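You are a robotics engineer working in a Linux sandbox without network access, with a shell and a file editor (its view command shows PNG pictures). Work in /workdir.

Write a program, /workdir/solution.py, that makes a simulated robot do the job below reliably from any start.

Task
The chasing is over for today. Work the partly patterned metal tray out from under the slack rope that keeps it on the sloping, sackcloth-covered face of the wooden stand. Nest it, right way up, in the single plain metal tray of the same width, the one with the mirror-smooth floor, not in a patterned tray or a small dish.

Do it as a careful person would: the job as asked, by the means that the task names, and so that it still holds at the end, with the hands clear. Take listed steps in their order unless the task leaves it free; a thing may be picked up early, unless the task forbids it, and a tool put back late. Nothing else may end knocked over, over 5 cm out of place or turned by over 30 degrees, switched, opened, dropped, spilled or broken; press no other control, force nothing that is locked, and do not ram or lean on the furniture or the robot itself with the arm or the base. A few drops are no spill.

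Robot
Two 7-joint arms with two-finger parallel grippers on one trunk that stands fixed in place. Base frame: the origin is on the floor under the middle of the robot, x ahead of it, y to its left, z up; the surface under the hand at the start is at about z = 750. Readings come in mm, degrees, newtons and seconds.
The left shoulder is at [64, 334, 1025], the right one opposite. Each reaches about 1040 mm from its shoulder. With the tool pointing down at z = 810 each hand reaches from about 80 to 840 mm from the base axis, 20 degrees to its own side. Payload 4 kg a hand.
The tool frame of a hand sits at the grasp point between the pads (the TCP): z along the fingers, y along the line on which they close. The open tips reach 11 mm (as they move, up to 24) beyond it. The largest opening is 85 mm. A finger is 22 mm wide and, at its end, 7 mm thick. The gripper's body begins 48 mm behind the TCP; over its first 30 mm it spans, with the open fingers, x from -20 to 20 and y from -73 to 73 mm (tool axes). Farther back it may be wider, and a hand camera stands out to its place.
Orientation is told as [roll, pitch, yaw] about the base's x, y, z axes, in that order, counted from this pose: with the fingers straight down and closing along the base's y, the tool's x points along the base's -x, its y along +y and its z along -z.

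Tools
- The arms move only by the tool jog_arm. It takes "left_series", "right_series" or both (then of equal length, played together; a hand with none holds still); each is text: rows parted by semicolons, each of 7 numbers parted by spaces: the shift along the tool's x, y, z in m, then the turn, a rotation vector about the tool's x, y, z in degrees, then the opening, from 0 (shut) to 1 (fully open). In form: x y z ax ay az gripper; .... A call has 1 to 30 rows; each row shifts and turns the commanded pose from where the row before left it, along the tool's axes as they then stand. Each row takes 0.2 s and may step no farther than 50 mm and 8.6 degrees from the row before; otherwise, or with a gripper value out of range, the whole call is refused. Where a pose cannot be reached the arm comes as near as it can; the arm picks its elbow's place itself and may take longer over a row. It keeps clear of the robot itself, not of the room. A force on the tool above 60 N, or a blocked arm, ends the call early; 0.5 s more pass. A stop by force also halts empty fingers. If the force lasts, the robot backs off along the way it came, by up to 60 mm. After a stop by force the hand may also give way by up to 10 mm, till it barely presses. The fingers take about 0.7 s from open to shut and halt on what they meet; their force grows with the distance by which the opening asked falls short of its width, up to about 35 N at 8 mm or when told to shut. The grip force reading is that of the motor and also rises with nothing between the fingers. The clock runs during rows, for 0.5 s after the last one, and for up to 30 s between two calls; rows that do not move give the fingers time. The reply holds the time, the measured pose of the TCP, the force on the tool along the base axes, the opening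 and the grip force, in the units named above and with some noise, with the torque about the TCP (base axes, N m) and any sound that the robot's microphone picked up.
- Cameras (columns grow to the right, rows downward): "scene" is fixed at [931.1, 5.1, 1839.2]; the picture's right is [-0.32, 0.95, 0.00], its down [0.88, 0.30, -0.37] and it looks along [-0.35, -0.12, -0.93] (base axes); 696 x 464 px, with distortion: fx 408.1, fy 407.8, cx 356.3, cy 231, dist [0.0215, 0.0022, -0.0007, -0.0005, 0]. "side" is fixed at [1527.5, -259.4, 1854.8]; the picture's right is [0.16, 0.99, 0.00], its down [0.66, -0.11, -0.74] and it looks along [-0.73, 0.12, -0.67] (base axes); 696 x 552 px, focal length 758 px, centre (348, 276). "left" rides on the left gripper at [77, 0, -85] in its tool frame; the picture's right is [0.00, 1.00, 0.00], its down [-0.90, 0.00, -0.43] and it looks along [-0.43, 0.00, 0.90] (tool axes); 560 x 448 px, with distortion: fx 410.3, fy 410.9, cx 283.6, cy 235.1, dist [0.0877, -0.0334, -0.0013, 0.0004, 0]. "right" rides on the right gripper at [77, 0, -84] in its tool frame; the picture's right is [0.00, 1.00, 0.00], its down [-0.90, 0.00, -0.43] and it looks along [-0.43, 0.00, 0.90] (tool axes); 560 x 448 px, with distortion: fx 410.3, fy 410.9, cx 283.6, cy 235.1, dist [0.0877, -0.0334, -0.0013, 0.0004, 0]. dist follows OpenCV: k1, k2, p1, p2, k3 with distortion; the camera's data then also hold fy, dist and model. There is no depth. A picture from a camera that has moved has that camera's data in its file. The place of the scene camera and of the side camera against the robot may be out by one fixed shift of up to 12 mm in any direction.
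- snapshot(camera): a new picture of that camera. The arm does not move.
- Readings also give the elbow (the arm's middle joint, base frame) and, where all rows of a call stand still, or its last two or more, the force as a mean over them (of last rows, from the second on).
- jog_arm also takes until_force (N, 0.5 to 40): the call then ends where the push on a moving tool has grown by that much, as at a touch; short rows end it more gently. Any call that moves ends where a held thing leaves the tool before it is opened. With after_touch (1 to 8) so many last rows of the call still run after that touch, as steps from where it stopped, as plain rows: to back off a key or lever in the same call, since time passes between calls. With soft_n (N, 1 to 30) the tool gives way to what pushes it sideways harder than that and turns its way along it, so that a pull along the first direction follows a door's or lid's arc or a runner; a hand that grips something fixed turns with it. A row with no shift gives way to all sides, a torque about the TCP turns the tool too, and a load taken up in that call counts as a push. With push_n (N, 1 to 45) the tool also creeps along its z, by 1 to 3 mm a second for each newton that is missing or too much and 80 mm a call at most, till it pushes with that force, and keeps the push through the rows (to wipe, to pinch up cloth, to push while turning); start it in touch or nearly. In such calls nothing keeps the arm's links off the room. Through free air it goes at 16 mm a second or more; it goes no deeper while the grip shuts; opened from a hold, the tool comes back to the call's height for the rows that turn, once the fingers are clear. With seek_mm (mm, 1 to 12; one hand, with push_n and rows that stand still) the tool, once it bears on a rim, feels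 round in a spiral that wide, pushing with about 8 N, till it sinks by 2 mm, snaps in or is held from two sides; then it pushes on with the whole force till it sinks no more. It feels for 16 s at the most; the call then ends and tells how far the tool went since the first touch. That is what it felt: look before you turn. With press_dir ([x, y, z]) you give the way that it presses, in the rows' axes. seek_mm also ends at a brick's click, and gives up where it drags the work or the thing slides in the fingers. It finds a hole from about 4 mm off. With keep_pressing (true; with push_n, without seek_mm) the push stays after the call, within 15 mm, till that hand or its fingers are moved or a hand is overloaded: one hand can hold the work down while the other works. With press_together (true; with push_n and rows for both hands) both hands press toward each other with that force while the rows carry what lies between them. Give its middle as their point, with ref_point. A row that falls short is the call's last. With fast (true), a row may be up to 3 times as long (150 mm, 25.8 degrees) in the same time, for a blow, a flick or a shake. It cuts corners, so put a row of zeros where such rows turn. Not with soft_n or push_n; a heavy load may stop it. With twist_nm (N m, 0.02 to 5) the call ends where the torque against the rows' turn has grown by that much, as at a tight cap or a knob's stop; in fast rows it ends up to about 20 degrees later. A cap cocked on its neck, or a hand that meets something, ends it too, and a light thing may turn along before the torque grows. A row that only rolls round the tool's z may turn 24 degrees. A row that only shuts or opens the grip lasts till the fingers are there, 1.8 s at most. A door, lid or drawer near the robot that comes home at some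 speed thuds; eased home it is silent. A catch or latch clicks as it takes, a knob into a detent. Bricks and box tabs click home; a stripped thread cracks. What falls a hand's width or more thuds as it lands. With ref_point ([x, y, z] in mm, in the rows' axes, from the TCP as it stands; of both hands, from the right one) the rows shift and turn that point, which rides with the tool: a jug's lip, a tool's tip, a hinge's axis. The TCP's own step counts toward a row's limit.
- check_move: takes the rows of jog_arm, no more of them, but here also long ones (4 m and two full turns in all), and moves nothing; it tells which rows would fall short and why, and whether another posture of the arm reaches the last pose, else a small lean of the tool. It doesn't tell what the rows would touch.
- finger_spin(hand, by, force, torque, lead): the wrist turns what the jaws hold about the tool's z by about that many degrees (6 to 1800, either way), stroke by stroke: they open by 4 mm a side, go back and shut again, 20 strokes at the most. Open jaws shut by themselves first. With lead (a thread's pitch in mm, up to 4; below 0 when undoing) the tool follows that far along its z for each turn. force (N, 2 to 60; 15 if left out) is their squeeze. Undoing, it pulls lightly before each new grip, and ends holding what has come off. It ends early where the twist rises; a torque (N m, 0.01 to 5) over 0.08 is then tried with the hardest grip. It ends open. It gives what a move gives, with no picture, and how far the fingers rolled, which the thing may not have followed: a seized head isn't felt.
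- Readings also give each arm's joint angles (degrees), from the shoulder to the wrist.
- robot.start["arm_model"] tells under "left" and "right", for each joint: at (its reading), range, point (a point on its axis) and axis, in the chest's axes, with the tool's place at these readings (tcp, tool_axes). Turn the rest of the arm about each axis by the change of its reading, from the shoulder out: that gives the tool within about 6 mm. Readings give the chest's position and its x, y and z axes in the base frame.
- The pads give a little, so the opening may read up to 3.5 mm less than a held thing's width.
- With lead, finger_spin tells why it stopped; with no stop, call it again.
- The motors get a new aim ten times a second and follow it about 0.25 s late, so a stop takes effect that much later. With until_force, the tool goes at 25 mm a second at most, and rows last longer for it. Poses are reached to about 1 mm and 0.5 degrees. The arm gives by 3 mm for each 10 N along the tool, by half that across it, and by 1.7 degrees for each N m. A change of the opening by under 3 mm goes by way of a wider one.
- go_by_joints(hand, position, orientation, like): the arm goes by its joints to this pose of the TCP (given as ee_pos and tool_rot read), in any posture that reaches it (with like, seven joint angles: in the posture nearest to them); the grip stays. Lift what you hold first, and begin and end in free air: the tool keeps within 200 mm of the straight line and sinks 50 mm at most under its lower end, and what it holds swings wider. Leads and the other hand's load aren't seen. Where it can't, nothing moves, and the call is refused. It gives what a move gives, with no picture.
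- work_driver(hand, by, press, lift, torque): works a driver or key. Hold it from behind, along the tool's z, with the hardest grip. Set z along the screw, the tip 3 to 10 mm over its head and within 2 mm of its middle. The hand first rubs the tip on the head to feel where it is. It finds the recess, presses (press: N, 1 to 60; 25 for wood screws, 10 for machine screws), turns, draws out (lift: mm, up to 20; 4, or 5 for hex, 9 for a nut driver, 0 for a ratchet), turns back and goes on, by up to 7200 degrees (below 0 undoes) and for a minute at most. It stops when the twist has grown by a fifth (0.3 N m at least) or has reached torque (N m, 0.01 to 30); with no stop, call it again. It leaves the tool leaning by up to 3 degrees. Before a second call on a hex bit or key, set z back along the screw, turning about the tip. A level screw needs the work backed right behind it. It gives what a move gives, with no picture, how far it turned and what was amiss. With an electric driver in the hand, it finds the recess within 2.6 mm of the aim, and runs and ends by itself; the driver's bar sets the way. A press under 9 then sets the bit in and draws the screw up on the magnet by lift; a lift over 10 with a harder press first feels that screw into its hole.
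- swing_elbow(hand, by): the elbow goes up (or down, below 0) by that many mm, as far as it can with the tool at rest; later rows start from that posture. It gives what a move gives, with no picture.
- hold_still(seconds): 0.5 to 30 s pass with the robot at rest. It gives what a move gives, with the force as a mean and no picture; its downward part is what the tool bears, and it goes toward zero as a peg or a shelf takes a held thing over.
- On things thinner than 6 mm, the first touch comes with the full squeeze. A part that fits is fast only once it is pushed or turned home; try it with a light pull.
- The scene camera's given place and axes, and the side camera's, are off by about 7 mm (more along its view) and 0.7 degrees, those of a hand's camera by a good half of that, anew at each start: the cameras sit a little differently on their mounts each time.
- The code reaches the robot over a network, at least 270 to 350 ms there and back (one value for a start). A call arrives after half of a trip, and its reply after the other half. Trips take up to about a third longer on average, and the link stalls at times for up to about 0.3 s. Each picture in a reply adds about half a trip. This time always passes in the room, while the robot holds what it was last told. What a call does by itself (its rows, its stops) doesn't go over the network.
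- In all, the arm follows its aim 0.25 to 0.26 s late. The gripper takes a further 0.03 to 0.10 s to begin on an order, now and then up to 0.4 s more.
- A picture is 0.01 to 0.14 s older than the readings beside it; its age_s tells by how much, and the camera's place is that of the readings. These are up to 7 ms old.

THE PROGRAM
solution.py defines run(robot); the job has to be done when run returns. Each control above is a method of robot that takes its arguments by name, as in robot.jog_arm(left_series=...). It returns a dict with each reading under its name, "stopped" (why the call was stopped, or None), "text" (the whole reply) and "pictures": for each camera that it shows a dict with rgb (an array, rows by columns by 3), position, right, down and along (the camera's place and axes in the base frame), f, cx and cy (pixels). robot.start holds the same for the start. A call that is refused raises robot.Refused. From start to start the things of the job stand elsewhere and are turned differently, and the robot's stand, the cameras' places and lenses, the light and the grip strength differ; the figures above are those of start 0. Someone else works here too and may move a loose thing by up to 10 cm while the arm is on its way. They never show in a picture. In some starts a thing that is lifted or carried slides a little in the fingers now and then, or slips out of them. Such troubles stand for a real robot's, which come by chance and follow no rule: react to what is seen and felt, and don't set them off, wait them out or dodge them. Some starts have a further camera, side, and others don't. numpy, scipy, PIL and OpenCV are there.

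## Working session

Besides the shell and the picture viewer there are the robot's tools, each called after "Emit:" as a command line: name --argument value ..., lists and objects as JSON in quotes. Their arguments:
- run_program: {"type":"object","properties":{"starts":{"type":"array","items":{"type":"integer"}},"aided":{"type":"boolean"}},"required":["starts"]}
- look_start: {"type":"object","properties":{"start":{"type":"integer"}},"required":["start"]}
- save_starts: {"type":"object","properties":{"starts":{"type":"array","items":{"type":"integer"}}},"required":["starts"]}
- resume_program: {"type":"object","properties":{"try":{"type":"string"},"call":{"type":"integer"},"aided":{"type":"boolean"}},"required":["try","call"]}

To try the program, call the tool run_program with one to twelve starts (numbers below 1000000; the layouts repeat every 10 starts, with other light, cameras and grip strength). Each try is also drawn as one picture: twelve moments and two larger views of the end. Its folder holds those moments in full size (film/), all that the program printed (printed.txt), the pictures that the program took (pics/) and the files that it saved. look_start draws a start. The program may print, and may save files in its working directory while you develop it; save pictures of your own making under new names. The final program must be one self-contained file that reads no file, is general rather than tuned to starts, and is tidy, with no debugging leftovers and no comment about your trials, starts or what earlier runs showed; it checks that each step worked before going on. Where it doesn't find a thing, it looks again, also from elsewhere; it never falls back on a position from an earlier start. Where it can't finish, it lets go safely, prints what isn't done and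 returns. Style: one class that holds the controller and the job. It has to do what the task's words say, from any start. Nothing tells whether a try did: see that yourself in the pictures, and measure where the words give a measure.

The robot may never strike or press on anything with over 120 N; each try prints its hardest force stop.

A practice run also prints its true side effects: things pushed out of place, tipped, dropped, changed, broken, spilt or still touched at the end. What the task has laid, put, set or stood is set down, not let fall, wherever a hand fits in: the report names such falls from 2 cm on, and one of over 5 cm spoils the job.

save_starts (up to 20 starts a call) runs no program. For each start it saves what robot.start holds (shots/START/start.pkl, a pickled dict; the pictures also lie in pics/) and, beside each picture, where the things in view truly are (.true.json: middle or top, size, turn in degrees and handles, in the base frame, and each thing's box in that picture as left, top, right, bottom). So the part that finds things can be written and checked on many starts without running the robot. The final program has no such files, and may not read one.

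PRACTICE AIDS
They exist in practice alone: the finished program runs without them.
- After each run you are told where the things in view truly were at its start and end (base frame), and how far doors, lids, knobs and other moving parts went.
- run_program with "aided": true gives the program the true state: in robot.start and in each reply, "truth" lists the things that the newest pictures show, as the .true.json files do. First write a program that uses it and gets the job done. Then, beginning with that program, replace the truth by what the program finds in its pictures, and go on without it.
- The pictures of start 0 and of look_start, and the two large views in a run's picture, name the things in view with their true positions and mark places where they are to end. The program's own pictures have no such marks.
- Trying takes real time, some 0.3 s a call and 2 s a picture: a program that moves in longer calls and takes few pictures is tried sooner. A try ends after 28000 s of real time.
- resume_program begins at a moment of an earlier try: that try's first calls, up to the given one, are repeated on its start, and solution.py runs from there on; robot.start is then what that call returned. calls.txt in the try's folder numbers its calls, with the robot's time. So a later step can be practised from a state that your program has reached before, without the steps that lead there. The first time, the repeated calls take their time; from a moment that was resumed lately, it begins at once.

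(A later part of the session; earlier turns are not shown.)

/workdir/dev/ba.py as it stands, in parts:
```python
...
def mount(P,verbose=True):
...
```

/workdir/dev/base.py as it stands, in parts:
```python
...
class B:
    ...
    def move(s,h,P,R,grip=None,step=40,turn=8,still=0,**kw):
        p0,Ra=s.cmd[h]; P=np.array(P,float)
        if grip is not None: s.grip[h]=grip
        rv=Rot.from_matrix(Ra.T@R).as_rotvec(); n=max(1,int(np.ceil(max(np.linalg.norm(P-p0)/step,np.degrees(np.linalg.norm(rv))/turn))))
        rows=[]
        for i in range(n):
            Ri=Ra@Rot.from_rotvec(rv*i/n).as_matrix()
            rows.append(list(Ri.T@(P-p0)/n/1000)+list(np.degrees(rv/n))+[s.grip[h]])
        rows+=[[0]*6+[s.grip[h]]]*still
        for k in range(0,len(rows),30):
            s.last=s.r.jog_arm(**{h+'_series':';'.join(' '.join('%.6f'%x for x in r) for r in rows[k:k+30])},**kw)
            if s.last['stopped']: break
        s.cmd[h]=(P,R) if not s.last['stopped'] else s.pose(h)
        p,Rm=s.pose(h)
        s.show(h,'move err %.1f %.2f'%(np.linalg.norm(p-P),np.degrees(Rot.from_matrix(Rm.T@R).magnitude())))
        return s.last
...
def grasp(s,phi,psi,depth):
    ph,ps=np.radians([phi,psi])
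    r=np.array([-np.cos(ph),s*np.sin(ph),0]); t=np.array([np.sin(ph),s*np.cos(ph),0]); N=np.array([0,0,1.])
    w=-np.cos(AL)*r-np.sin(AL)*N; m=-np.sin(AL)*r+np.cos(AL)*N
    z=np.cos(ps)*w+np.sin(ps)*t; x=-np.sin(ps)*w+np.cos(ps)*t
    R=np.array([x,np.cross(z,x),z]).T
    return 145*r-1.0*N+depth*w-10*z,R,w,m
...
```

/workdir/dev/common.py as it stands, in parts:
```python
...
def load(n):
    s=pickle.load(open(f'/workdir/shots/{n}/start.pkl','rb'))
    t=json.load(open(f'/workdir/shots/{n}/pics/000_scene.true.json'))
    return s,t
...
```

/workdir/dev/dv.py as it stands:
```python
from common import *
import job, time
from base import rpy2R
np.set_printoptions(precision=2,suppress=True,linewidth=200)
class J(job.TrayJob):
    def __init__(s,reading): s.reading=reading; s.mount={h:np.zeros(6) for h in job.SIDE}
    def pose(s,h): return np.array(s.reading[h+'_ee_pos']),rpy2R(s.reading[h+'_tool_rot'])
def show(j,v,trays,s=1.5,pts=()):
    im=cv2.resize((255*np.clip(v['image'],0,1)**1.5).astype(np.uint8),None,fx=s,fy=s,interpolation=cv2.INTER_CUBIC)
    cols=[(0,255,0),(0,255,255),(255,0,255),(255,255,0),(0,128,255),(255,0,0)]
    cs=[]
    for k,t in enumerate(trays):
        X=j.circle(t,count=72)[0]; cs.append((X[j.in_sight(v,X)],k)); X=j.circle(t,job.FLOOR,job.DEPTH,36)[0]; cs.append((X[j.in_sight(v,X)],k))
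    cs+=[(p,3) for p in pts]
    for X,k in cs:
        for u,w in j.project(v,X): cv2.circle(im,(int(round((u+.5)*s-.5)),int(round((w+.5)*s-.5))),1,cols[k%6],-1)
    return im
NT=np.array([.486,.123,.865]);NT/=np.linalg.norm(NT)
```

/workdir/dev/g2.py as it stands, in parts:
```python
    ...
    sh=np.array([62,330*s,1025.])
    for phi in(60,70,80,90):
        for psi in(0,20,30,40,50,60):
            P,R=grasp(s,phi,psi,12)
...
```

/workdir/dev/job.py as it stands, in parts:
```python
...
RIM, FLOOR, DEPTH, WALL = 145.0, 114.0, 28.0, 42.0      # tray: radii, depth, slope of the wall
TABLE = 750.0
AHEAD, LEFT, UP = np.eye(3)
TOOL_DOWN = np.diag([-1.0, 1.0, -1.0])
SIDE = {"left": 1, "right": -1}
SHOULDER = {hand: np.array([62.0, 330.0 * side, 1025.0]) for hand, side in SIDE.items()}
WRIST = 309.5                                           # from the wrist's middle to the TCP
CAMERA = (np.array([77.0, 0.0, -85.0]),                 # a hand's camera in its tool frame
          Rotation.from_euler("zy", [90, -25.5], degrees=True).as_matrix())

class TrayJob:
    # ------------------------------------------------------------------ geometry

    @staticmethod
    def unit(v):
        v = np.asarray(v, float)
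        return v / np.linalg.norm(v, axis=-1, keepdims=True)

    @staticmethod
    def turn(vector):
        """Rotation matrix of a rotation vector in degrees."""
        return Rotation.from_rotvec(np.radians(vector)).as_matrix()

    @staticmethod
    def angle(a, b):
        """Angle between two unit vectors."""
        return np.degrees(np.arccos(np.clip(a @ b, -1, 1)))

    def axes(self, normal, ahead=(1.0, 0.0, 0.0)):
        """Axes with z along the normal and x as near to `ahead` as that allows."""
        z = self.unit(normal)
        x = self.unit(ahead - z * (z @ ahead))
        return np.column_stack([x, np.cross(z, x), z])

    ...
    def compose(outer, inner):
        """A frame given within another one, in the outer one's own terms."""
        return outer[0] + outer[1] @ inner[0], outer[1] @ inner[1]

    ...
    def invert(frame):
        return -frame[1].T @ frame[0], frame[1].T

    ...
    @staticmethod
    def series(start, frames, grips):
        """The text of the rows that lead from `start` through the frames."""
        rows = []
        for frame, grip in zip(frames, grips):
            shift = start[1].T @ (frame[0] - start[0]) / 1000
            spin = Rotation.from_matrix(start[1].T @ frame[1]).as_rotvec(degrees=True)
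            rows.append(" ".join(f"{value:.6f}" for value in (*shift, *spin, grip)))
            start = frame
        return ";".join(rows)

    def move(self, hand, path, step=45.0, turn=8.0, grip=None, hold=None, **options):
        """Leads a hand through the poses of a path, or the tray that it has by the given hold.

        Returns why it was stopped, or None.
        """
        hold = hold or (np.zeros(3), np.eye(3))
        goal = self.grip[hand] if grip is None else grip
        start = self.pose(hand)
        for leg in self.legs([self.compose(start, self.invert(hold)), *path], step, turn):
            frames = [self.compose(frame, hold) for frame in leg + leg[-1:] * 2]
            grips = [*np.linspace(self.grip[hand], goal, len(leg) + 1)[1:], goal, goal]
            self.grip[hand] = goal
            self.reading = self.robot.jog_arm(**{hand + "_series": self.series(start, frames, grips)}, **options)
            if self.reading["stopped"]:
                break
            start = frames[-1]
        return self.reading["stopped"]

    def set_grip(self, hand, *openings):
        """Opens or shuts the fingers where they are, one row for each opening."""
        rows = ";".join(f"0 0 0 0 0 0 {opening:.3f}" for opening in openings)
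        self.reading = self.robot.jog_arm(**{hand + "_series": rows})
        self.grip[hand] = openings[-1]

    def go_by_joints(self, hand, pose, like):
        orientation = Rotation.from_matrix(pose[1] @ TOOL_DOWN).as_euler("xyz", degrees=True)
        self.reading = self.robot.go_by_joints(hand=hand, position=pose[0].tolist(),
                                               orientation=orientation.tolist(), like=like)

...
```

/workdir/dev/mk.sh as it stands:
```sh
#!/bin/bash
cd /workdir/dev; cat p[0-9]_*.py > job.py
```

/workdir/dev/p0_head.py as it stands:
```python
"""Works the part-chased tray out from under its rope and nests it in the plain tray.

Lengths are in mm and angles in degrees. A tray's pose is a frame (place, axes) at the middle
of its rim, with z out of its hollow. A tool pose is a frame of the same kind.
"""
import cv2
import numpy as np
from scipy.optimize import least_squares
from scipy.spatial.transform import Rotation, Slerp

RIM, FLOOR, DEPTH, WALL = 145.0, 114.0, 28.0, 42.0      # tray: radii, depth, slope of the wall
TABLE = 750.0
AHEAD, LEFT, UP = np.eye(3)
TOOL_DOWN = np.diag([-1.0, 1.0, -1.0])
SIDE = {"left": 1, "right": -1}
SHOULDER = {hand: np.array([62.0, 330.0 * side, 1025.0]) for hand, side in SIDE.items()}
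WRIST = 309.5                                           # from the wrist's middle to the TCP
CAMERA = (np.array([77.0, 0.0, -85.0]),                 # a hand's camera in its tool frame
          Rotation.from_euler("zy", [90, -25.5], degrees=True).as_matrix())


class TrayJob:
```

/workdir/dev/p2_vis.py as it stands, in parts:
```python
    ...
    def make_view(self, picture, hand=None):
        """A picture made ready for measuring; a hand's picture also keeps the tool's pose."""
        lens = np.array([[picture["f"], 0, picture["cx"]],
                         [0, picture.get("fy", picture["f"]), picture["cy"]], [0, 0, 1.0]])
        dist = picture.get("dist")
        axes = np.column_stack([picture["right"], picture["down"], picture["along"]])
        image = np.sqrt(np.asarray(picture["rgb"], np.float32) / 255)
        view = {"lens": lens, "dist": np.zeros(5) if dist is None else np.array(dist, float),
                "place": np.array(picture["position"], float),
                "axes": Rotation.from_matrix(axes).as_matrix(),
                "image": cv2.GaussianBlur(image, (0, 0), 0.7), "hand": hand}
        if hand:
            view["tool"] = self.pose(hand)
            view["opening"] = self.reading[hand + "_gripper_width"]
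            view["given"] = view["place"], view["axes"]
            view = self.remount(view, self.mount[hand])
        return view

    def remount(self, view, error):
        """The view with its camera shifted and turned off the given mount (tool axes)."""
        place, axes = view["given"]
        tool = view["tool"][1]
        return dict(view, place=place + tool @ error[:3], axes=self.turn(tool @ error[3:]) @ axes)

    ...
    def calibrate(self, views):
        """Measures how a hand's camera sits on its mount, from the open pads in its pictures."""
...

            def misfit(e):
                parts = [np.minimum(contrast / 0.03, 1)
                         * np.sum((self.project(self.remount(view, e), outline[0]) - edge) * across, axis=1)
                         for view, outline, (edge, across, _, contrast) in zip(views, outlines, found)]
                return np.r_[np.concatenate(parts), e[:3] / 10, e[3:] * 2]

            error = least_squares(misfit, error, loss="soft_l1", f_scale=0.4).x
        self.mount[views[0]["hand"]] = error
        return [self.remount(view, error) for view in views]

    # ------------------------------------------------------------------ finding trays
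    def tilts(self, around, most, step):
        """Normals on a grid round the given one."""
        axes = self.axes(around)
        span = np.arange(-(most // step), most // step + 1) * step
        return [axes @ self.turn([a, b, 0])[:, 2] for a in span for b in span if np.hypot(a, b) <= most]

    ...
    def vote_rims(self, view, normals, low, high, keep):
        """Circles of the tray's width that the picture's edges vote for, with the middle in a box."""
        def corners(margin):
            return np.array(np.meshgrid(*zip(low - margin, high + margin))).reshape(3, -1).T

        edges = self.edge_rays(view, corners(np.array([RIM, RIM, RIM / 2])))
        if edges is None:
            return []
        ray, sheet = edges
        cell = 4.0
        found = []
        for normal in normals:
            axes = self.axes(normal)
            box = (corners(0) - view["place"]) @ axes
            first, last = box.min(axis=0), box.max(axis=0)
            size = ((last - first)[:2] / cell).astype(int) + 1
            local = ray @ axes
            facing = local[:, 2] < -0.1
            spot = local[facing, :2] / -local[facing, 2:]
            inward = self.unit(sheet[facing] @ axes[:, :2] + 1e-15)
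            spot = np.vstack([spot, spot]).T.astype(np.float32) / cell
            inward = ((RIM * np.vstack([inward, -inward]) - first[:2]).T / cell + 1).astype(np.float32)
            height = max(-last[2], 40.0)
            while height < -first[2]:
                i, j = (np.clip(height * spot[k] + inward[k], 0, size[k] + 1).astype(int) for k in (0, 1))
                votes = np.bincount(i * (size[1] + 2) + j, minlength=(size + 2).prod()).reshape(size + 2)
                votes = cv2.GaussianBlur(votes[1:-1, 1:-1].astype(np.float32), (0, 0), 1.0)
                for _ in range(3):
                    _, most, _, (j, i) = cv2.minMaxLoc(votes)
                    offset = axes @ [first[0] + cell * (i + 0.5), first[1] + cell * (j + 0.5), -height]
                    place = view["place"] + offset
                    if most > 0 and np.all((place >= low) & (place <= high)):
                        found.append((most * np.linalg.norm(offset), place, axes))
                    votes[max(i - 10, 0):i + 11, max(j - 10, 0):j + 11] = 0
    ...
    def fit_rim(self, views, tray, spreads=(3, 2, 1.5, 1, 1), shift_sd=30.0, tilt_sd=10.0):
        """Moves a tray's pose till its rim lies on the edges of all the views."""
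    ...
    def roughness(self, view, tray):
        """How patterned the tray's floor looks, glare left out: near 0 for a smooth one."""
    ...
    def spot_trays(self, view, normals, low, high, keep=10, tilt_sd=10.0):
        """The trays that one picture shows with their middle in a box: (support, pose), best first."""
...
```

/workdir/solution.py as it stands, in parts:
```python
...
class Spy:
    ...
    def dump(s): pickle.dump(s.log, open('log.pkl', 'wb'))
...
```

```bash
cd /workdir/dev; python3 - <<'E'
s=open('p2_vis.py').read()
a=s.index("        found = []\n        for guess in self.vote_rims")
s=s[:a]+'''        found = []
        for guess in self.vote_rims(view, normals, low, high, keep):
            tray = self.fit_rim([view], guess, tilt_sd=tilt_sd)
            # The circle may be the floor's edge of a tray that lies nearer.
            nearer = view["place"] + (tray[0] - view["place"]) * FLOOR / RIM + DEPTH * tray[1][:, 2]
            outer = self.fit_rim([view], (nearer, tray[1]), tilt_sd=tilt_sd)
            if self.support(view, outer) > max(self.support(view, tray) - 0.1, 0.6):
                tray = outer
            if np.all((tray[0] > low - 15) & (tray[0] < high + 15)):
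                found.append((self.support(view, tray), tray))
        picked = []
        for support, tray in sorted(found, key=lambda item: -item[0]):
            if all(np.linalg.norm(tray[0] - other[0]) > 40 for _, other in picked):
                picked.append((support, tray))
        return picked
'''
open('p2_vis.py','w').write(s)
E
./mk.sh; cat > v3.py <<'E'
from dv import *
import sys
for n in range(40):
    s,t=load(n); j=J(s); pl=np.array(t['things'][1]['centre'])+[0,0,14]
    out='%2d'%n
    for cam in('scene','side','left','right'):
        v=j.make_view(s['pictures'][cam],cam if cam in job.SIDE else None); t0=time.time()
        F=j.spot_trays(v,[job.UP],[250,-1000,765],[1300,1000,815],8,1.0)
        err=lambda f:np.linalg.norm(f[0]-pl)
        good=[(a,f) for a,f in F if err(f)<40]
        oth=[(a,j.roughness(v,f)) for a,f in F if err(f)>=40 and a>.5]
        out+=' | '+('%2.0f s%.2f r%.1f'%(err(good[0][1]),good[0][0],j.roughness(v,good[0][1])) if good else '--')+' '+','.join('%.2f/%.1f'%o for o in oth)
    print(out)
E
python3 v3.py
```

```text
 0 | 19 s0.81 r1.1 0.89/3.6,0.68/3.8,0.62/3.5 | 27 s0.90 r0.4 0.52/2.9 |  9 s0.73 r0.3  |  7 s0.90 r0.2 
 1 | 12 s0.86 r0.4 0.87/2.6,0.57/2.8 |  7 s0.92 r0.6 0.57/2.2 | 10 s0.89 r0.4  |  2 s0.88 r0.3 
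 2 | 19 s0.86 r0.5 0.74/3.6,0.63/0.6 | 37 s0.78 r0.8 0.52/inf,0.51/inf,0.50/inf |  8 s0.78 r0.2  |  4 s0.83 r0.5 
 3 | 19 s0.89 r1.4 0.99/3.6,0.67/3.8 |  3 s0.88 r2.6  | 12 s0.79 r0.3  |  8 s0.89 r0.3 
 4 | 14 s0.88 r1.0 0.58/2.0 |  7 s0.90 r3.4  |  5 s0.84 r0.2  |  6 s0.90 r0.2 
 5 |  9 s0.85 r0.9 0.53/2.8,0.50/2.8 | 20 s0.93 r2.6 0.52/2.3 |  9 s0.73 r0.5  |  7 s0.84 r0.3 
 6 |  8 s0.89 r0.8 0.95/inf,0.66/3.4 | 21 s0.92 r0.8  |  8 s0.89 r0.3  | 11 s0.91 r0.3 
 7 | 20 s0.89 r1.0 0.92/2.9,0.71/3.4 | 10 s0.91 r3.0  |  2 s0.73 r0.3  |  7 s0.83 r0.2 
 8 | 24 s0.86 r0.4 0.57/0.5 | 12 s0.90 r2.7  |  7 s0.79 r0.3  |  7 s0.83 r0.3 
 9 | 19 s0.94 r0.9 0.91/inf,0.79/3.2,0.68/4.5 | 10 s0.93 r0.4  |  5 s0.93 r0.4  |  7 s0.96 r0.3 
10 | 25 s0.91 r0.5  |  8 s0.92 r0.3  |  7 s0.78 r0.5  | 11 s0.90 r0.2 
11 | 15 s0.93 r1.1 0.87/inf,0.70/4.2 |  9 s0.94 r3.1  | 11 s0.71 rinf  | 10 s0.96 r0.5 
12 | 17 s0.92 r0.9 0.94/3.4,0.86/2.9 | 15 s0.92 r4.5  |  5 s0.85 r0.3  | 12 s0.87 r0.7 
13 | 19 s0.78 r1.1 0.92/inf,0.86/2.2,0.59/1.9 | 16 s0.90 r0.4 0.55/2.5 |  8 s0.87 r0.3  |  5 s0.87 r0.2 
14 | 29 s0.92 r1.3 0.87/2.4 | 14 s0.94 r0.3  |  6 s0.85 r0.3  |  2 s0.86 r0.3 
15 | 14 s0.86 r0.8 0.56/1.9 | 10 s0.89 r1.4  |  4 s0.76 r0.4  |  7 s0.83 r0.5 
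16 | 19 s0.86 r1.0 0.85/2.5,0.67/2.5,0.51/2.4 | 15 s0.91 r0.4  |  7 s0.80 r0.2  |  5 s0.89 r0.2 
17 | 10 s0.92 r1.3 0.87/2.9 |  8 s0.92 r2.5 0.50/3.1 |  2 s0.76 r0.4  |  2 s0.81 r0.3 
18 | 33 s0.92 r0.5 0.58/3.4,0.51/3.5 | 17 s0.87 r2.2 0.89/1.9 |  8 s0.76 r0.2  |  6 s0.87 r0.2 
19 | 19 s0.91 r0.8 0.86/2.5,0.64/2.7,0.59/2.7 | 13 s0.94 r0.7  | 12 s0.87 r0.3  |  8 s0.90 r0.3 
20 | 14 s0.90 r1.3 0.90/inf |  5 s0.90 r2.9  | 10 s0.88 r0.4  |  9 s0.87 r0.3 
21 | 14 s0.93 r1.1 0.89/3.4,0.75/5.5,0.72/3.3 |  6 s0.89 r1.1  | 21 s0.55 rinf  |  5 s0.97 r0.4 
22 | 10 s0.94 r0.9 0.81/3.1,0.78/3.1 | 15 s0.90 r3.3  |  7 s0.81 r0.3  |  8 s0.92 r0.7 
23 | 25 s0.83 r1.2 0.64/2.9,0.55/inf | 10 s0.92 r1.6  |  3 s0.86 r0.2  |  6 s0.92 r0.2 
24 | 21 s0.87 r0.8 0.84/2.4,0.82/2.2,0.66/2.4,0.55/2.3 |  6 s0.91 r1.9  | 10 s0.85 r0.2  |  7 s0.79 r0.2 
25 | 10 s0.88 r0.8 0.59/3.8,0.57/3.7,0.52/3.5 |  6 s0.94 r1.8  |  8 s0.68 r0.5  | 12 s0.82 r0.5 
26 | 18 s0.85 r0.9 0.89/3.0,0.63/3.0,0.62/3.3,0.57/3.1 |  9 s0.91 r0.5  |  2 s0.69 r0.2  |  8 s0.87 r0.3 
27 | 23 s0.85 r0.9 0.86/3.0,0.72/2.5 | 11 s0.92 r0.3 0.59/0.4 |  9 s0.83 r0.3  |  6 s0.92 r0.3 
28 | 11 s0.89 r1.2 0.95/3.1,0.55/inf |  6 s0.79 r0.5  | 12 s0.90 r0.3  | 11 s0.88 r0.3 
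29 | 12 s0.89 r0.9 0.87/2.5,0.68/2.6 | 13 s0.93 r0.3  | 13 s0.61 r0.3  |  9 s0.87 r0.3 
30 | 20 s0.84 r0.5 0.85/2.8,0.55/2.3 |  7 s0.92 r0.7  | -- 0.57/0.9,0.52/0.8 |  6 s0.80 r0.3 
31 | 11 s0.92 r0.8 0.92/2.8,0.81/2.9,0.73/4.4 | 12 s0.90 r3.8 0.90/2.0,0.55/3.3 | 12 s0.78 r0.6  |  4 s0.97 r0.5 
32 | 15 s0.67 r1.1  | 10 s0.93 r0.7 0.51/2.0 |  9 s0.72 r0.3  |  6 s0.85 r0.6 
33 | 12 s0.87 r1.2 0.88/2.4,0.61/2.5,0.58/3.5 | 13 s0.92 r0.2  |  4 s0.80 r0.3  |  8 s0.88 r0.2 
34 | 14 s0.90 r0.8 0.84/3.4,0.80/2.1 | 12 s0.93 r1.2  |  4 s0.86 r0.3  |  5 s0.94 r0.3 0.53/0.4
35 | 10 s0.79 r0.5 0.60/3.3,0.55/3.2 |  5 s0.93 r0.4 0.54/2.0 | 19 s0.72 r0.4  |  3 s0.86 r0.6 
36 | 15 s0.91 r1.0 0.87/3.1,0.72/2.2 | 13 s0.92 r0.7  |  5 s0.78 r0.4  |  8 s0.87 r0.3 
37 | 27 s0.86 r1.9 0.80/3.3,0.55/3.4 | 11 s0.92 r0.3  | -- 0.56/2.6 |  6 s0.84 r0.2 
38 | 16 s0.74 r0.9 0.95/3.2 |  5 s0.89 r3.7 0.52/1.7 |  6 s0.87 r0.2  |  7 s0.85 r0.2 
39 | 15 s0.89 r1.0 0.87/3.1,0.85/2.7,0.64/2.8 |  4 s0.94 r0.3  |  8 s0.82 r0.3  |  4 s0.81 r0.3 
```

```bash
cd /workdir/dev; sed -i 's/for phi in(60,70,80,90)/for phi in(90,)/; s/for psi in(0,20,30,40,50,60)/for psi in(40,50,57,62,67)/' g2.py; python3 g2.py; cat > v4.py <<'E'
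from dv import *
import glob
P=np.array([[*load(n)[0]['left_ee_pos'],*load(n)[0]['right_ee_pos']] for n in range(40)]); print(P.min(0),P.max(0))
for d in sorted(glob.glob('/workdir/runs/006*')):
    L=pickle.load(open(d+'/log.pkl','rb')); s=L[0][2]; j=J(s)
    wk=np.array(s['truth'][0]['centre'])+14*NT; pl=np.array(s['truth'][1]['centre'])+[0,0,14]
    V=[]
    for t,c,r in L[1:7]:
        j.reading=r; V.append(j.make_view(r['pictures'][c],c))
    j.reading=s; o=V[0]['hand']; h=V[1]['hand']
    a=j.calibrate([j.make_view(s['pictures'][o],o),V[0]]); b=j.calibrate([j.make_view(s['pictures'][h],h),V[1],V[2]])
    F=j.spot_trays(a[1],[job.UP],pl-[130,130,20],pl+[130,130,20],4,1.5); f2=j.fit_rim(a,F[0][1],(2,1.5,1,1),tilt_sd=2)
    print(d[-8:],'plain',F[0][0].round(2),F[0][1][0]-pl,f2[0]-pl,f2[1][:,2]*57,j.roughness(a[1],f2))
    for k in(1,2):
        t0=time.time();F=j.spot_trays(b[k],j.tilts(j.turn([1.5,2,0])@NT,6,3),wk-110,wk+130,6)
        print('   ',k,'%.1fs'%(time.time()-t0),[(round(x,2),(f[0]-wk).round(1).tolist(),round(j.angle(f[1][:,2],NT),1)) for x,f in F[:2]])
    f=j.fit_rim(b[1:],F[0][1]); print('    both',(f[0]-wk)@j.axes(NT),(f[1][:,2]@j.axes(NT))[:2]*57.3,[round(j.support(v,f),2) for v in b[1:]],[round(j.roughness(v,f),1) for v in b[1:]])
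    W=[j.remount(v,j.mount[h]) for v in V[3:]]
    for n in(1,2):
        g=j.fit_rim(b[1:]+W[:n],f,(4,3,2,1,1)); print('    near',(g[0]-wk)@j.axes(NT),(g[1][:,2]@j.axes(NT))[:2]*57.3,[round(j.support(v,g),2) for v in b[1:]+W])
E
python3 v4.py | sed 's/np.float64//g'
```

```text
-1 90 40 [23.7 68.8 -1.1] [[819, 813, 797], [788, 786, 769], [788, 787, 770], [791, 791, 774], [743, 741, 724]]
-1 90 50 [13.6 51.9 -0.8] [[760, 760, 743], [736, 739, 720], [738, 742, 723], [743, 749, 730], [693, 697, 677]]
-1 90 57 [ 6.8 40.5 -0.5] [[719, 724, 707], [700, 708, 689], [704, 713, 693], [712, 721, 701], [660, 667, 647]]
-1 90 62 [ 3.  33.  -0.6] [[690, 698, 682], [676, 687, 668], [681, 693, 674], [691, 702, 683], [637, 648, 628]]
-1 90 67 [ 2.3 25.1 -2.8] [[662, 674, 658], [653, 667, 649], [660, 674, 656], [671, 685, 667], [616, 629, 610]]
1 90 40 [31.9 68.8  0.9] [[800, 796, 781], [752, 754, 739], [748, 752, 737], [747, 753, 738], [700, 704, 689]]
1 90 50 [22.9 51.9  1.2] [[742, 743, 727], [699, 707, 692], [697, 707, 691], [698, 710, 695], [649, 659, 643]]
1 90 57 [16.5 40.5  1.6] [[701, 707, 691], [664, 677, 661], [664, 678, 663], [667, 683, 669], [616, 630, 615]]
1 90 62 [12.1 33.   2. ] [[672, 682, 667], [640, 656, 642], [642, 659, 645], [647, 666, 653], [595, 611, 597]]
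1 90 67 [ 8.3 25.1  2.6] [[645, 658, 644], [618, 637, 625], [622, 642, 630], [629, 650, 639], [575, 595, 582]]
[ 304.2  -50.2 1162.   297.9 -483.6 1162.1] [ 471.5  568.2 1250.6  419.1  -63.3 1249. ]
6_start0 plain 0.82 [-1.14 -0.4   0.09] [-1.06 -0.2  -0.03] [-0.74 -0.08 57.  ] 0.36634734
    1 0.6s [((0.86), [-0.6, 2.7, -6.1], (0.7)), ((0.61), [37.4, -1.5, -68.8], (3.3))]
    2 0.7s [((0.83), [-2.1, 3.2, -1.8], (0.5)), ((0.54), [-11.4, 37.6, -34.3], (5.5))]
    both [-1.92  0.51 -1.37] [0.45 0.11] [(0.78), (0.8)] [np.float32(1.7), np.float32(1.3)]
    near [-1.81  0.33 -1.53] [ 0.34 -0.05] [(0.82), (0.74), (0.53), (0.51), (0.32)]
    near [-1.63  0.36 -1.25] [ 0.15 -0.25] [(0.76), (0.72), (0.57), (0.55), (0.36)]
6_start1 plain 0.89 [-1.11 -1.11  0.94] [-1.08 -1.09  0.95] [-1.54 -0.11 56.98] 0.4245081
    1 0.7s [((0.81), [0.1, 2.2, -6.8], (0.8)), ((0.52), [34.9, 0.3, -65.2], (4.7))]
    2 0.7s [((0.82), [0.4, 2.7, -1.8], (0.4)), ((0.5), [-50.6, -41.6, 107.4], (8.4))]
    both [ 0.95  0.83 -1.17] [0.71 0.12] [(0.77), (0.73)] [np.float32(1.3), np.float32(0.9)]
    near [ 0.93  1.29 -1.14] [0.59 0.12] [(0.72), (0.76), (0.56), (0.49), (0.36)]
    near [ 0.92  1.56 -1.12] [0.53 0.17] [(0.69), (0.76), (0.58), (0.55), (0.34)]
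_start16 plain 0.73 [ 2.94  0.92 -4.06] [ 1.55 -3.39 -9.25] [-2.59  0.09 56.94] 0.46045786
    1 0.7s [((0.86), [1.6, 1.2, -5.0], (0.8)), ((0.59), [30.0, -0.6, -52.9], (3.5))]
    2 0.8s [((0.67), [5.7, 6.3, -11.2], (1.0)), ((0.41), [-23.6, -21.0, 63.4], (6.5))]
    both [ 2.77  0.92 -1.03] [ 0.31 -0.13] [(0.78), (0.78)] [np.float32(1.5), np.float32(1.1)]
    near [ 2.71  1.2  -0.85] [ 0.23 -0.28] [(0.73), (0.81), (0.65), (0.46), (0.66)]
    near [ 2.21  1.1  -0.45] [ 0.29 -0.2 ] [(0.71), (0.78), (0.72), (0.56), (0.65)]
6_start2 plain 0.86 [-1.96 -4.42 -1.39] [-1.98 -4.37 -1.42] [-1.   -0.58 56.99] 0.31578913
    1 0.7s [((0.84), [1.5, 2.8, -6.3], (1.0)), ((0.58), [44.5, 0.9, -78.4], (4.9))]
    2 0.7s [((0.79), [-0.2, 4.1, -3.1], (0.8)), ((0.59), [17.7, 20.1, -40.9], (3.3))]
    both [ 0.37  1.12 -1.51] [-0.02 -0.27] [(0.79), (0.72)] [np.float32(1.5), np.float32(1.2)]
    near [-0.22  0.54 -0.66] [-0.03 -0.41] [(0.79), (0.7), (0.66), (0.62), (0.53)]
    near [-0.07  0.57 -0.63] [-0.09 -0.42] [(0.78), (0.68), (0.69), (0.63), (0.55)]
6_start4 plain 0.83 [-2.27 -0.96 -0.64] [-2.3  -0.27 -1.55] [-1.43  0.59 56.98] 1.264603
    1 0.7s [((0.86), [3.3, 0.0, -6.7], (0.9)), ((0.47), [-12.4, 27.7, 36.4], (4.0))]
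    2 0.7s [((0.8), [2.6, -0.1, -1.9], (0.3)), ((0.61), [18.4, -17.2, -47.5], (4.8))]
    both [ 1.87  0.47 -0.06] [ 0.06 -0.19] [(0.81), (0.89)] [np.float32(2.3), np.float32(1.9)]
    near [ 1.92  0.22 -0.38] [-0.26 -0.29] [(0.83), (0.83), (0.89), (0.82), (0.53)]
    near [1.46 0.27 0.07] [-0.29 -0.45] [(0.8), (0.79), (0.94), (0.94), (0.55)]
6_start5 plain 0.79 [-0.68 -1.39 -0.97] [-0.57 -0.26  0.55] [-1.72 -1.33 56.96] 0.41112575
    1 0.7s [((0.8), [1.3, 2.9, -6.0], (1.1)), ((0.63), [21.2, -1.5, -42.9], (3.0))]
    2 0.6s [((0.74), [-0.5, 3.3, -2.2], (0.6)), ((0.55), [22.3, 22.2, -48.1], (3.6))]
    both [-0.34  0.8  -0.64] [ 0.09 -0.26] [(0.78), (0.79)] [np.float32(1.2), np.float32(0.9)]
    near [-0.03  0.67 -0.81] [-0.04 -0.51] [(0.82), (0.72), (0.61), (0.51), (0.45)]
    near [ 0.06  0.73 -0.61] [-0.17 -0.52] [(0.79), (0.69), (0.69), (0.59), (0.51)]
```

```bash
cd /workdir/dev; python3 - <<'E'
s=open('p3_move.py').read()
a=s.index("    def go_by_joints")
s=s[:a]+'''    def travel(self, hand, pose, like=None):
        """Takes an empty hand to a pose in free air, by its joints if a posture is wished or needed."""
        if like is None:
            self.move(hand, [pose])
            if self.is_at(hand, pose):
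                return True
        orientation = Rotation.from_matrix(pose[1] @ TOOL_DOWN).as_euler("xyz", degrees=True)
        try:
            self.reading = self.robot.go_by_joints(hand=hand, position=pose[0].tolist(),
                                                   orientation=orientation.tolist(), like=like or ELBOW_UP)
        except self.robot.Refused:
            self.move(hand, [pose])
        return self.is_at(hand, pose)

    def is_at(self, hand, pose):
        place, axes = self.pose(hand)
        return (np.linalg.norm(place - pose[0]) < 20
                and Rotation.from_matrix(axes.T @ pose[1]).magnitude() < np.radians(5))

    def stretch(self, hand, pose):
        """How far the wrist stands from the shoulder at a tool pose."""
        return np.linalg.norm(pose[0] - WRIST * pose[1][:, 2] - SHOULDER[hand])

    def gaze(self, eye, target, down):
        """The tool pose that puts a hand's camera at `eye`, looking at the target."""
        axes = self.axes(target - eye, down) @ self.turn(-90 * UP) @ CAMERA[1].T
        return eye - axes @ CAMERA[0], axes

    def look(self, camera):
        """A new view; a hand's first few with open fingers also serve to calibrate its camera."""
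        picture = self.robot.snapshot(camera=camera)["pictures"][camera]
        if camera not in SIDE:
            return self.make_view(picture)
        view = self.make_view(picture, camera)
        if view["opening"] > 83 and len(self.open_views[camera]) < 4:
            self.open_views[camera].append(view)
            self.calibrate(self.open_views[camera])
        return self.remount(view, self.mount[camera])

    def load(self):
        """The upward force on the working hand, and the size of the moment about its TCP."""
        force = self.reading.get(self.hand + "_mean force") or self.reading[self.hand + "_force"]
        return force[2], np.linalg.norm(self.reading[self.hand + "_moment"])
'''
s=s.replace('''        goal = self.grip[hand] if grip is None else grip
''','''        if grip is not None:
            self.grip[hand] = grip
''').replace('''            grips = [*np.linspace(self.grip[hand], goal, len(leg) + 1)[1:], goal, goal]
            self.grip[hand] = goal
            self.reading = self.robot.jog_arm(**{hand + "_series": self.series(start, frames, grips)}, **options)
''','''            rows = self.series(start, frames, self.grip[hand])
            self.reading = self.robot.jog_arm(**{hand + "_series": rows}, **options)
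''').replace("def series(start, frames, grips):","def series(start, frames, grip):").replace("for frame, grip in zip(frames, grips):","for frame in frames:")
a=s.index("    def set_grip"); b=s.index("    def travel")
s=s[:a]+'''    def set_grip(self, hand, opening):
        self.grip[hand] = opening
        self.reading = self.robot.jog_arm(**{hand + "_series": ";".join([f"0 0 0 0 0 0 {opening}"] * 4)})

'''+s[b:]
open('p3_move.py','w').write(s)

s=open('p2_vis.py').read()
s=s.replace('''        self.mount[views[0]["hand"]] = error
        return [self.remount(view, error) for view in views]
''','''        self.mount[views[0]["hand"]] = error
''').replace('''            view = self.remount(view, self.mount[hand])
        return view''','''        return view''')
open('p2_vis.py','w').write(s)
s=open('p0_head.py').read()
s=s.replace('''WRIST = 309.5 ''','''ELBOW_UP = [0, 10, 0, 80, 0, 50, 0]                     # joint angles of a working posture
REACH = 718.0                                           # most from the shoulder to the wrist
WRIST = 309.5 ''')
s=s.replace('''class TrayJob:
''','''class TrayJob:
    def __init__(self, robot):
        self.robot = robot
        self.reading = robot.start
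        self.cameras = [name for name in ("scene", "side", *SIDE) if name in robot.start["pictures"]]
        self.mount = {hand: np.zeros(6) for hand in SIDE}       # each camera's error on its mount
        self.open_views = {hand: [] for hand in SIDE}
        self.grip = {hand: 1.0 for hand in SIDE}
        self.hand = self.watcher = None                         # one hand works, the other looks on
        self.stand = self.plain = None                          # the tray's first pose; the plain tray's
        self.hold = None                                        # the tool's pose in the held tray's frame
        self.trail = []                                         # the held tray's poses since it was taken

''')
open('p0_head.py','w').write(s)
E
cat > p4_job.py <<'E'

    # ------------------------------------------------------------------ looking for the trays

    def search_views(self, spots):
        """Sets of views to search: from where the cameras are, then from above each spot."""
        yield [self.look(camera) for camera in self.cameras]
        for spot in spots:
            hand = "left" if spot[1] > 0 else "right"
            eye = np.array([min(spot[0] - 100, 520), 0.8 * spot[1], 1400.0])
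            self.travel(hand, self.gaze(eye, np.array(spot, float), SHOULDER[hand] - eye), ELBOW_UP)
            yield [self.look(hand), self.look("scene")]
        self.stand_ready()

    def stand_ready(self):
        for hand, side in SIDE.items():
            self.travel(hand, (np.array([380.0, 340.0 * side, 1250.0]), TOOL_DOWN))

    def find_plain_tray(self):
        """The tray on the table whose floor is smooth."""
        level = TABLE + DEPTH + 4
        for views in self.search_views([(x, y, level) for x in (450, 750) for y in (-350, 350)]):
            found = [(self.roughness(view, tray), tray) for view in views
                     for support, tray in self.spot_trays(view, [UP], [250, -800, level - 18],
                                                          [950, 800, level + 25], 6, 1.0) if support > 0.68]
            roughness, tray = min(found, key=lambda item: item[0], default=(np.inf, None))
            if roughness < 1.5:
                return tray
        raise RuntimeError("the plain tray was not found")

    def find_sloping_trays(self):
        """Guesses at the tray that lies on the stand's sloping face, likeliest first."""
        normals = [n for n in self.tilts(self.turn(30 * LEFT)[:, 2], 32, 8) if 17 < self.angle(n, UP) < 43]
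        for views in self.search_views([(850, y, 1020) for y in (-200, 200)]):
            for view in views:
                found = self.spot_trays(view, normals, [600, -550, 900], [1050, 550, 1150])
                if found and found[0][0] > 0.7:
                    yield found[0][1]

    def measure_work_tray(self, guess):
        """The tray's pose from two near looks of the working hand, or None if it isn't there."""
        views = []
        for offset, like in (((-200, 130, 380), ELBOW_UP), ((-90, 250, 250), None)):
            eye = guess[0] + np.multiply(offset, [1, SIDE[self.hand], 1])
            self.travel(self.hand, self.gaze(eye, guess[0], SHOULDER[self.hand] - eye), like)
            views.append(self.look(self.hand))
            found = self.spot_trays(views[-1], self.tilts(guess[1][:, 2], 8, 4), guess[0] - 120, guess[0] + 120, 5)
            if not found or found[0][0] < 0.55:
                return None
            if len(views) == 1 or np.linalg.norm(found[0][1][0] - guess[0]) > 25:
                views, guess = views[-1:], found[0][1]
        views = [self.remount(view, self.mount[self.hand]) for view in views]
        place, axes = tray = self.fit_rim(views, guess, (4, 3, 2, 1.5, 1, 1))
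        if min(self.support(view, tray) for view in views) < 0.5:
            return None
        return place, self.axes(axes[:, 2])

    def watch(self):
        """Puts the free hand beside the plain tray, out of the way, with its camera on it."""
        eye = self.plain[0] + [-60, 340 * SIDE[self.watcher], 400]
        if not self.travel(self.watcher, self.gaze(eye, self.plain[0], AHEAD + 0.5 * UP)):
            raise RuntimeError("the free hand could not be put aside")

    def measure_plain_tray(self):
        """Finds the plain tray anew, near where it last was."""
        for camera in (self.watcher, *self.cameras):
            view = self.look(camera)
            span = np.array([150, 150, 20])
            found = [tray for support, tray in self.spot_trays(view, [UP], self.plain[0] - span,
                                                               self.plain[0] + span, 5, 1.5)
                     if support > 0.55 and not 2.5 < self.roughness(view, tray) < np.inf]
            if found:
                self.plain = self.on_table(view, found[0])
                return
        raise RuntimeError("the plain tray was not found again")

    def on_table(self, view, tray):
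        """A tray's pose from one view, steadied by the height at which it has to lie."""
        place = tray[0] - view["place"]
        place = view["place"] + place * (TABLE + DEPTH + 4 - view["place"][2]) / place[2]
        return self.fit_rim([view], (place, self.axes(UP)), (3, 2, 1.5, 1, 1), np.array([30, 30, 0.5]), 1.0)

    # ------------------------------------------------------------------ the hold

    def wall(self):
        """At the working hand's side of a tray: the way out, the way down the wall, the wall's normal."""
        out = SIDE[self.hand] * LEFT
        cos, sin = np.cos(np.radians(WALL)), np.sin(np.radians(WALL))
        return out, -cos * out - sin * UP, cos * UP - sin * out

    def pinch(self, skew):
        """The tool's pose in a tray's frame for a hold on its wall, the fingers skewed toward its x."""
        out, down, _ = self.wall()
        cos, sin = np.cos(np.radians(skew)), np.sin(np.radians(skew))
        z, x = cos * down + sin * AHEAD, cos * AHEAD - sin * down
        tip = RIM * out - UP + (BITE - 11 * sin) * down + 14 * sin * AHEAD
        return tip - 24 * z, np.column_stack([x, np.cross(z, x), z])

    def way_out(self, tray):
        """The tray's poses as its foot rises off the blocks and its top slides from under the rope."""
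        pivot = np.array([-FLOOR, 0, -DEPTH])
        path = []
        for tilt, slide, lift in ((5, 0, 1), (10, 0, 2), (12, 15, 3), (12, 40, 4), (16, 42, 30), (22, 20, 70)):
            axes = self.turn(-tilt * LEFT)
            path.append(self.compose(tray, (pivot - axes @ pivot + [slide, 0, lift], axes)))
        return path

    def choose_hold(self, tray, hands):
        """Picks the first hand that reaches the tray, and the least skew with which it does."""
        for self.hand in hands:
            for skew in range(50, 66):
                hold = self.pinch(skew)
                if all(self.stretch(self.hand, self.compose(pose, hold)) < REACH
                       for pose in (tray, *self.way_out(tray))):
                    self.watcher = "left" if self.hand == "right" else "right"
                    return hold
        raise RuntimeError("the tray is out of reach")

    def take(self, tray, hold):
        """Slips the fingers over the tray's wall and shuts them. Tells whether they have it."""
        out, down, normal = self.wall()

        def at(offset):
            return self.compose(tray, (hold[0] + offset, hold[1]))

        above, before = at(-32 * down + 20 * UP - 25 * AHEAD), at(-32 * down + 3 * normal)
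        self.move(self.hand, [above], grip=0.2)
        if not self.move(self.hand, [before, at(-8 * down + 3 * normal)], step=5, until_force=5):
            self.move(self.hand, [at(10 * down + 3 * normal)], step=2, until_force=3)
            offset = self.compose(self.invert(tray), self.pose(self.hand))[0] - hold[0]
            print("OFFSET", offset @ down, offset @ normal)
            if offset @ down > -6:
                self.move(self.hand, [at(offset + UP - 3 * out)], step=2)
                self.set_grip(self.hand, 0.0)
                if 1.5 < self.reading[self.hand + "_gripper_width"] < 9:
                    self.hold = self.compose(self.invert(tray), self.pose(self.hand))
                    self.trail = [tray]
                    return True
                self.set_grip(self.hand, 0.2)
        self.move(self.hand, [before, above], step=10)
        self.set_grip(self.hand, 1.0)
        return False

    def carry(self, path, step, turn, **options):
        self.trail += path
        return self.move(self.hand, path, step, turn, hold=self.hold, **options)

    def has_tray(self):
        return self.reading[self.hand + "_gripper_width"] > 1.5 and self.load()[1] > 0.12

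    def hanging(self, x, y, lowest, yaw, hang):
        """The pose of a tray that hangs from the hand, which eases the pinch, with its lowest point given."""
        cos, sin = np.cos(np.radians(hang)), np.sin(np.radians(hang))
        axes = self.turn(yaw * UP) @ self.turn(SIDE[self.hand] * hang * AHEAD)
        return np.array([x, y, lowest + max(RIM * sin, FLOOR * sin + DEPTH * cos)]), axes

    def nesting_yaw(self):
        """The tray's turn at the plain tray that keeps the wrist clear of the shoulder."""
        for yaw in -SIDE[self.hand] * np.arange(-30, 85, 5):
            tool = self.compose((self.plain[0], self.turn(yaw * UP)), self.hold)
            wrist = tool[0] - WRIST * tool[1][:, 2]
            if self.stretch(self.hand, tool) > 420 and wrist[0] > 280:
                break
        return yaw

    def landing(self, yaw, hang):
        """The tray's pose on its way down, its far side just over the plain tray's far wall."""
        out = self.wall()[0]
        pivot = -FLOOR * out - DEPTH * UP
        axes = self.turn(SIDE[self.hand] * hang * AHEAD)
        nest = self.plain[0], self.axes(self.plain[1][:, 2], self.turn(yaw * UP)[:, 0])
        return self.compose(nest, (pivot - axes @ pivot + (2 + 0.65 * hang) * out + (5 + 0.4 * hang) * UP, axes))

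    # ------------------------------------------------------------------ the job

    def do_job(self):
        self.stand_ready()
        self.plain = self.find_plain_tray()
        hands = sorted(SIDE, key=lambda hand: -SIDE[hand] * self.plain[0][1])
        for guess in self.find_sloping_trays():
            self.choose_hold((guess[0], self.axes(guess[1][:, 2])), hands)
            self.stand = self.measure_work_tray(guess)
            if self.stand:
                break
        self.watch()
        self.measure_plain_tray()
        print("EST", self.stand[0] - 14 * self.stand[1][:, 2], self.plain[0] - 14 * UP)
        if not self.take(self.stand, self.choose_hold(self.stand, [self.hand])):
            raise RuntimeError("no hold")
        path = self.way_out(self.stand)
        self.carry(path[:4], 5, 2, until_force=15)
        self.carry(path[4:], 10, 2)
        self.look(self.hand)
        x, y, z = self.stand[0]
        aside = self.plain[0][1] - y
        self.carry([self.hanging(x - 30, y + 0.4 * aside, z + 100, 0, 25)], 20, 3)
        self.look(self.hand); self.look("scene")
        yaw = self.nesting_yaw()
        back = min(self.plain[0][0], x - 220 - RIM - 45)
        self.carry([self.hanging(x - 220, y + 0.85 * aside, z + 170, 0, 35),
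                    self.hanging(back, y + aside, z + 160, yaw / 2, 35)], 30, 3)
        self.measure_plain_tray()
        yaw = self.nesting_yaw()
        place, axes = self.landing(yaw, 30)
        self.carry([(np.array([min(back, place[0]), place[1], place[2] + 150]), axes), (place + 70 * UP, axes)], 25, 3)
        self.look(self.watcher); self.look(self.hand)
        self.carry([(place + 8 * UP, axes)], 10, 2)
        self.look(self.watcher)
        for _ in range(4):
            tilt = self.angle(self.compose(self.pose(self.hand), self.invert(self.hold))[1][:, 2], self.plain[1][:, 2])
            path = [self.landing(yaw, hang) for hang in (20, 10, 0) if hang < tilt - 2 or hang == 0]
            if not self.carry(path, 3, 1, until_force=4) or self.load()[0] > 1.5:
                break
        self.look(self.watcher)
        out, _, normal = (self.landing(yaw, 0)[1] @ v for v in self.wall())
        place, axes = self.pose(self.hand)
        self.move(self.hand, [(place + 4 * normal, axes)], step=2)
        self.set_grip(self.hand, 0.13)
        self.look(self.watcher)
        self.move(self.hand, [(place + 4 * normal + 35 * (out + 0.5 * UP), axes)], step=4)
        self.hold = None
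        self.move(self.hand, [(place + 70 * out + 170 * UP, axes)], grip=1.0)
        self.look(self.watcher); self.look(self.hand)
E
sed -i 's/^TABLE = 750.0/BITE = 30.0                                             # how far a finger reaches down the wall\nTABLE = 750.0/' p0_head.py
cat > dbg.py <<'E'


import pickle, traceback
np.set_printoptions(precision=1, suppress=True, linewidth=220)
TRACE = open('trace.txt', 'w')
def print(*a): TRACE.write(' '.join(str(x) for x in a) + '\n'); TRACE.flush()
class Spy:
    """Development only: logs every call."""
    def __init__(s, robot):
        s.r = robot; s.start = robot.start; s.Refused = robot.Refused; s.h = 'right'; s.log = [('0', None, robot.start)]; s.n = 0; s.last = robot.start; s.seen = None
    def __getattr__(s, name):
        f = getattr(s.r, name)
        def call(**kw):
            fn = [x.name for x in traceback.extract_stack()[:-1] if x.name not in ('move', 'look', '<listcomp>', 'carry')][-1]
            try: r = f(**kw)
            except s.Refused as e:
                print('REFUSED', name, fn, e); raise
            s.n += name != 'check_move'
            if name == 'snapshot':
                r2 = dict(s.last); r2.update(r); s.log.append(('%d %s' % (s.n, fn), kw['camera'], r2))
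                tr = [(t['name'][:5], t['centre'], t['tilt']) for t in r.get('truth', []) if t['name'][:5] in ('part-', 'plain')]
                print('#%d %s %s' % (s.n, fn, kw['camera']), tr if tr != s.seen else ''); s.seen = tr
            elif name == 'check_move':
                print('   check', r['text'][:300])
            else:
                s.last = r
                hs = [h for h in SIDE if h + '_series' in kw or kw.get('hand') == h] or [s.h]
                s.h = h = hs[0]
                I = lambda k: np.round(r[h + k]).astype(int).tolist()
                print('#%d %s %s %s t%.0f' % (s.n, fn, name[:2], h[0], r['t']), I('_ee_pos'), I('_tool_rot'), r.get(h + '_mean force') or r[h + '_force'], 'M%.2f' % np.linalg.norm(r[h + '_moment']), r[h + '_gripper_width'], r[h + '_grip_force'], I('_joint angles'), (r['stopped'] or '')[:90],
                      ' '.join(l[:200] for l in r['text'].split('\n') if any(w in l.lower() for w in ('sound', 'short', 'heard', 'thud'))))
            return r
        return call
def run(robot):
    spy = Spy(robot)
    try: TrayJob(spy).do_job()
    except Exception: print(traceback.format_exc()); raise
    finally: pickle.dump(spy.log, open('log.pkl', 'wb'))
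E
./mk.sh; cat job.py dbg.py > ../solution.py; python3 - <<'E'
import sys; sys.path.insert(0,'/workdir/dev')
import job, base, numpy as np
np.set_printoptions(precision=3,suppress=True)
j=job.TrayJob.__new__(job.TrayJob); j.hand='right'
print(j.pinch(57), base.grasp(-1,90,57,13.1)[:2])
e=np.array([600,-200,1300.]);t=np.array([900,0,1000.]);d=np.array([-1,0,-.3])
print(j.gaze(e,t,d),base.look(e,t,d))
print(j.gaze(np.array([380,150,1180.]),np.array([440,-190,780.]),job.AHEAD+.5*job.UP))
E
```

```text
(array([  -8.387, -139.275,   -6.155]), array([[ 0.545, -0.   ,  0.839],
       [-0.623, -0.669,  0.405],
       [ 0.561, -0.743, -0.364]])) (array([  -8.387, -139.312,   -6.121]), array([[ 0.545, -0.   ,  0.839],
       [-0.623, -0.669,  0.405],
       [ 0.561, -0.743, -0.364]]))
(array([ 645.375, -146.491, 1209.27 ]), array([[ 0.408,  0.136,  0.903],
       [-0.366, -0.882,  0.298],
       [ 0.836, -0.452, -0.31 ]])) (array([ 645.373, -146.491, 1209.269]), array([[ 0.408,  0.136,  0.903],
       [-0.366, -0.882,  0.298],
       [ 0.836, -0.452, -0.31 ]]))
(array([ 423.682,   74.139, 1105.899]), array([[-0.905,  0.296, -0.306],
       [ 0.419,  0.749, -0.513],
       [ 0.077, -0.592, -0.802]]))
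```

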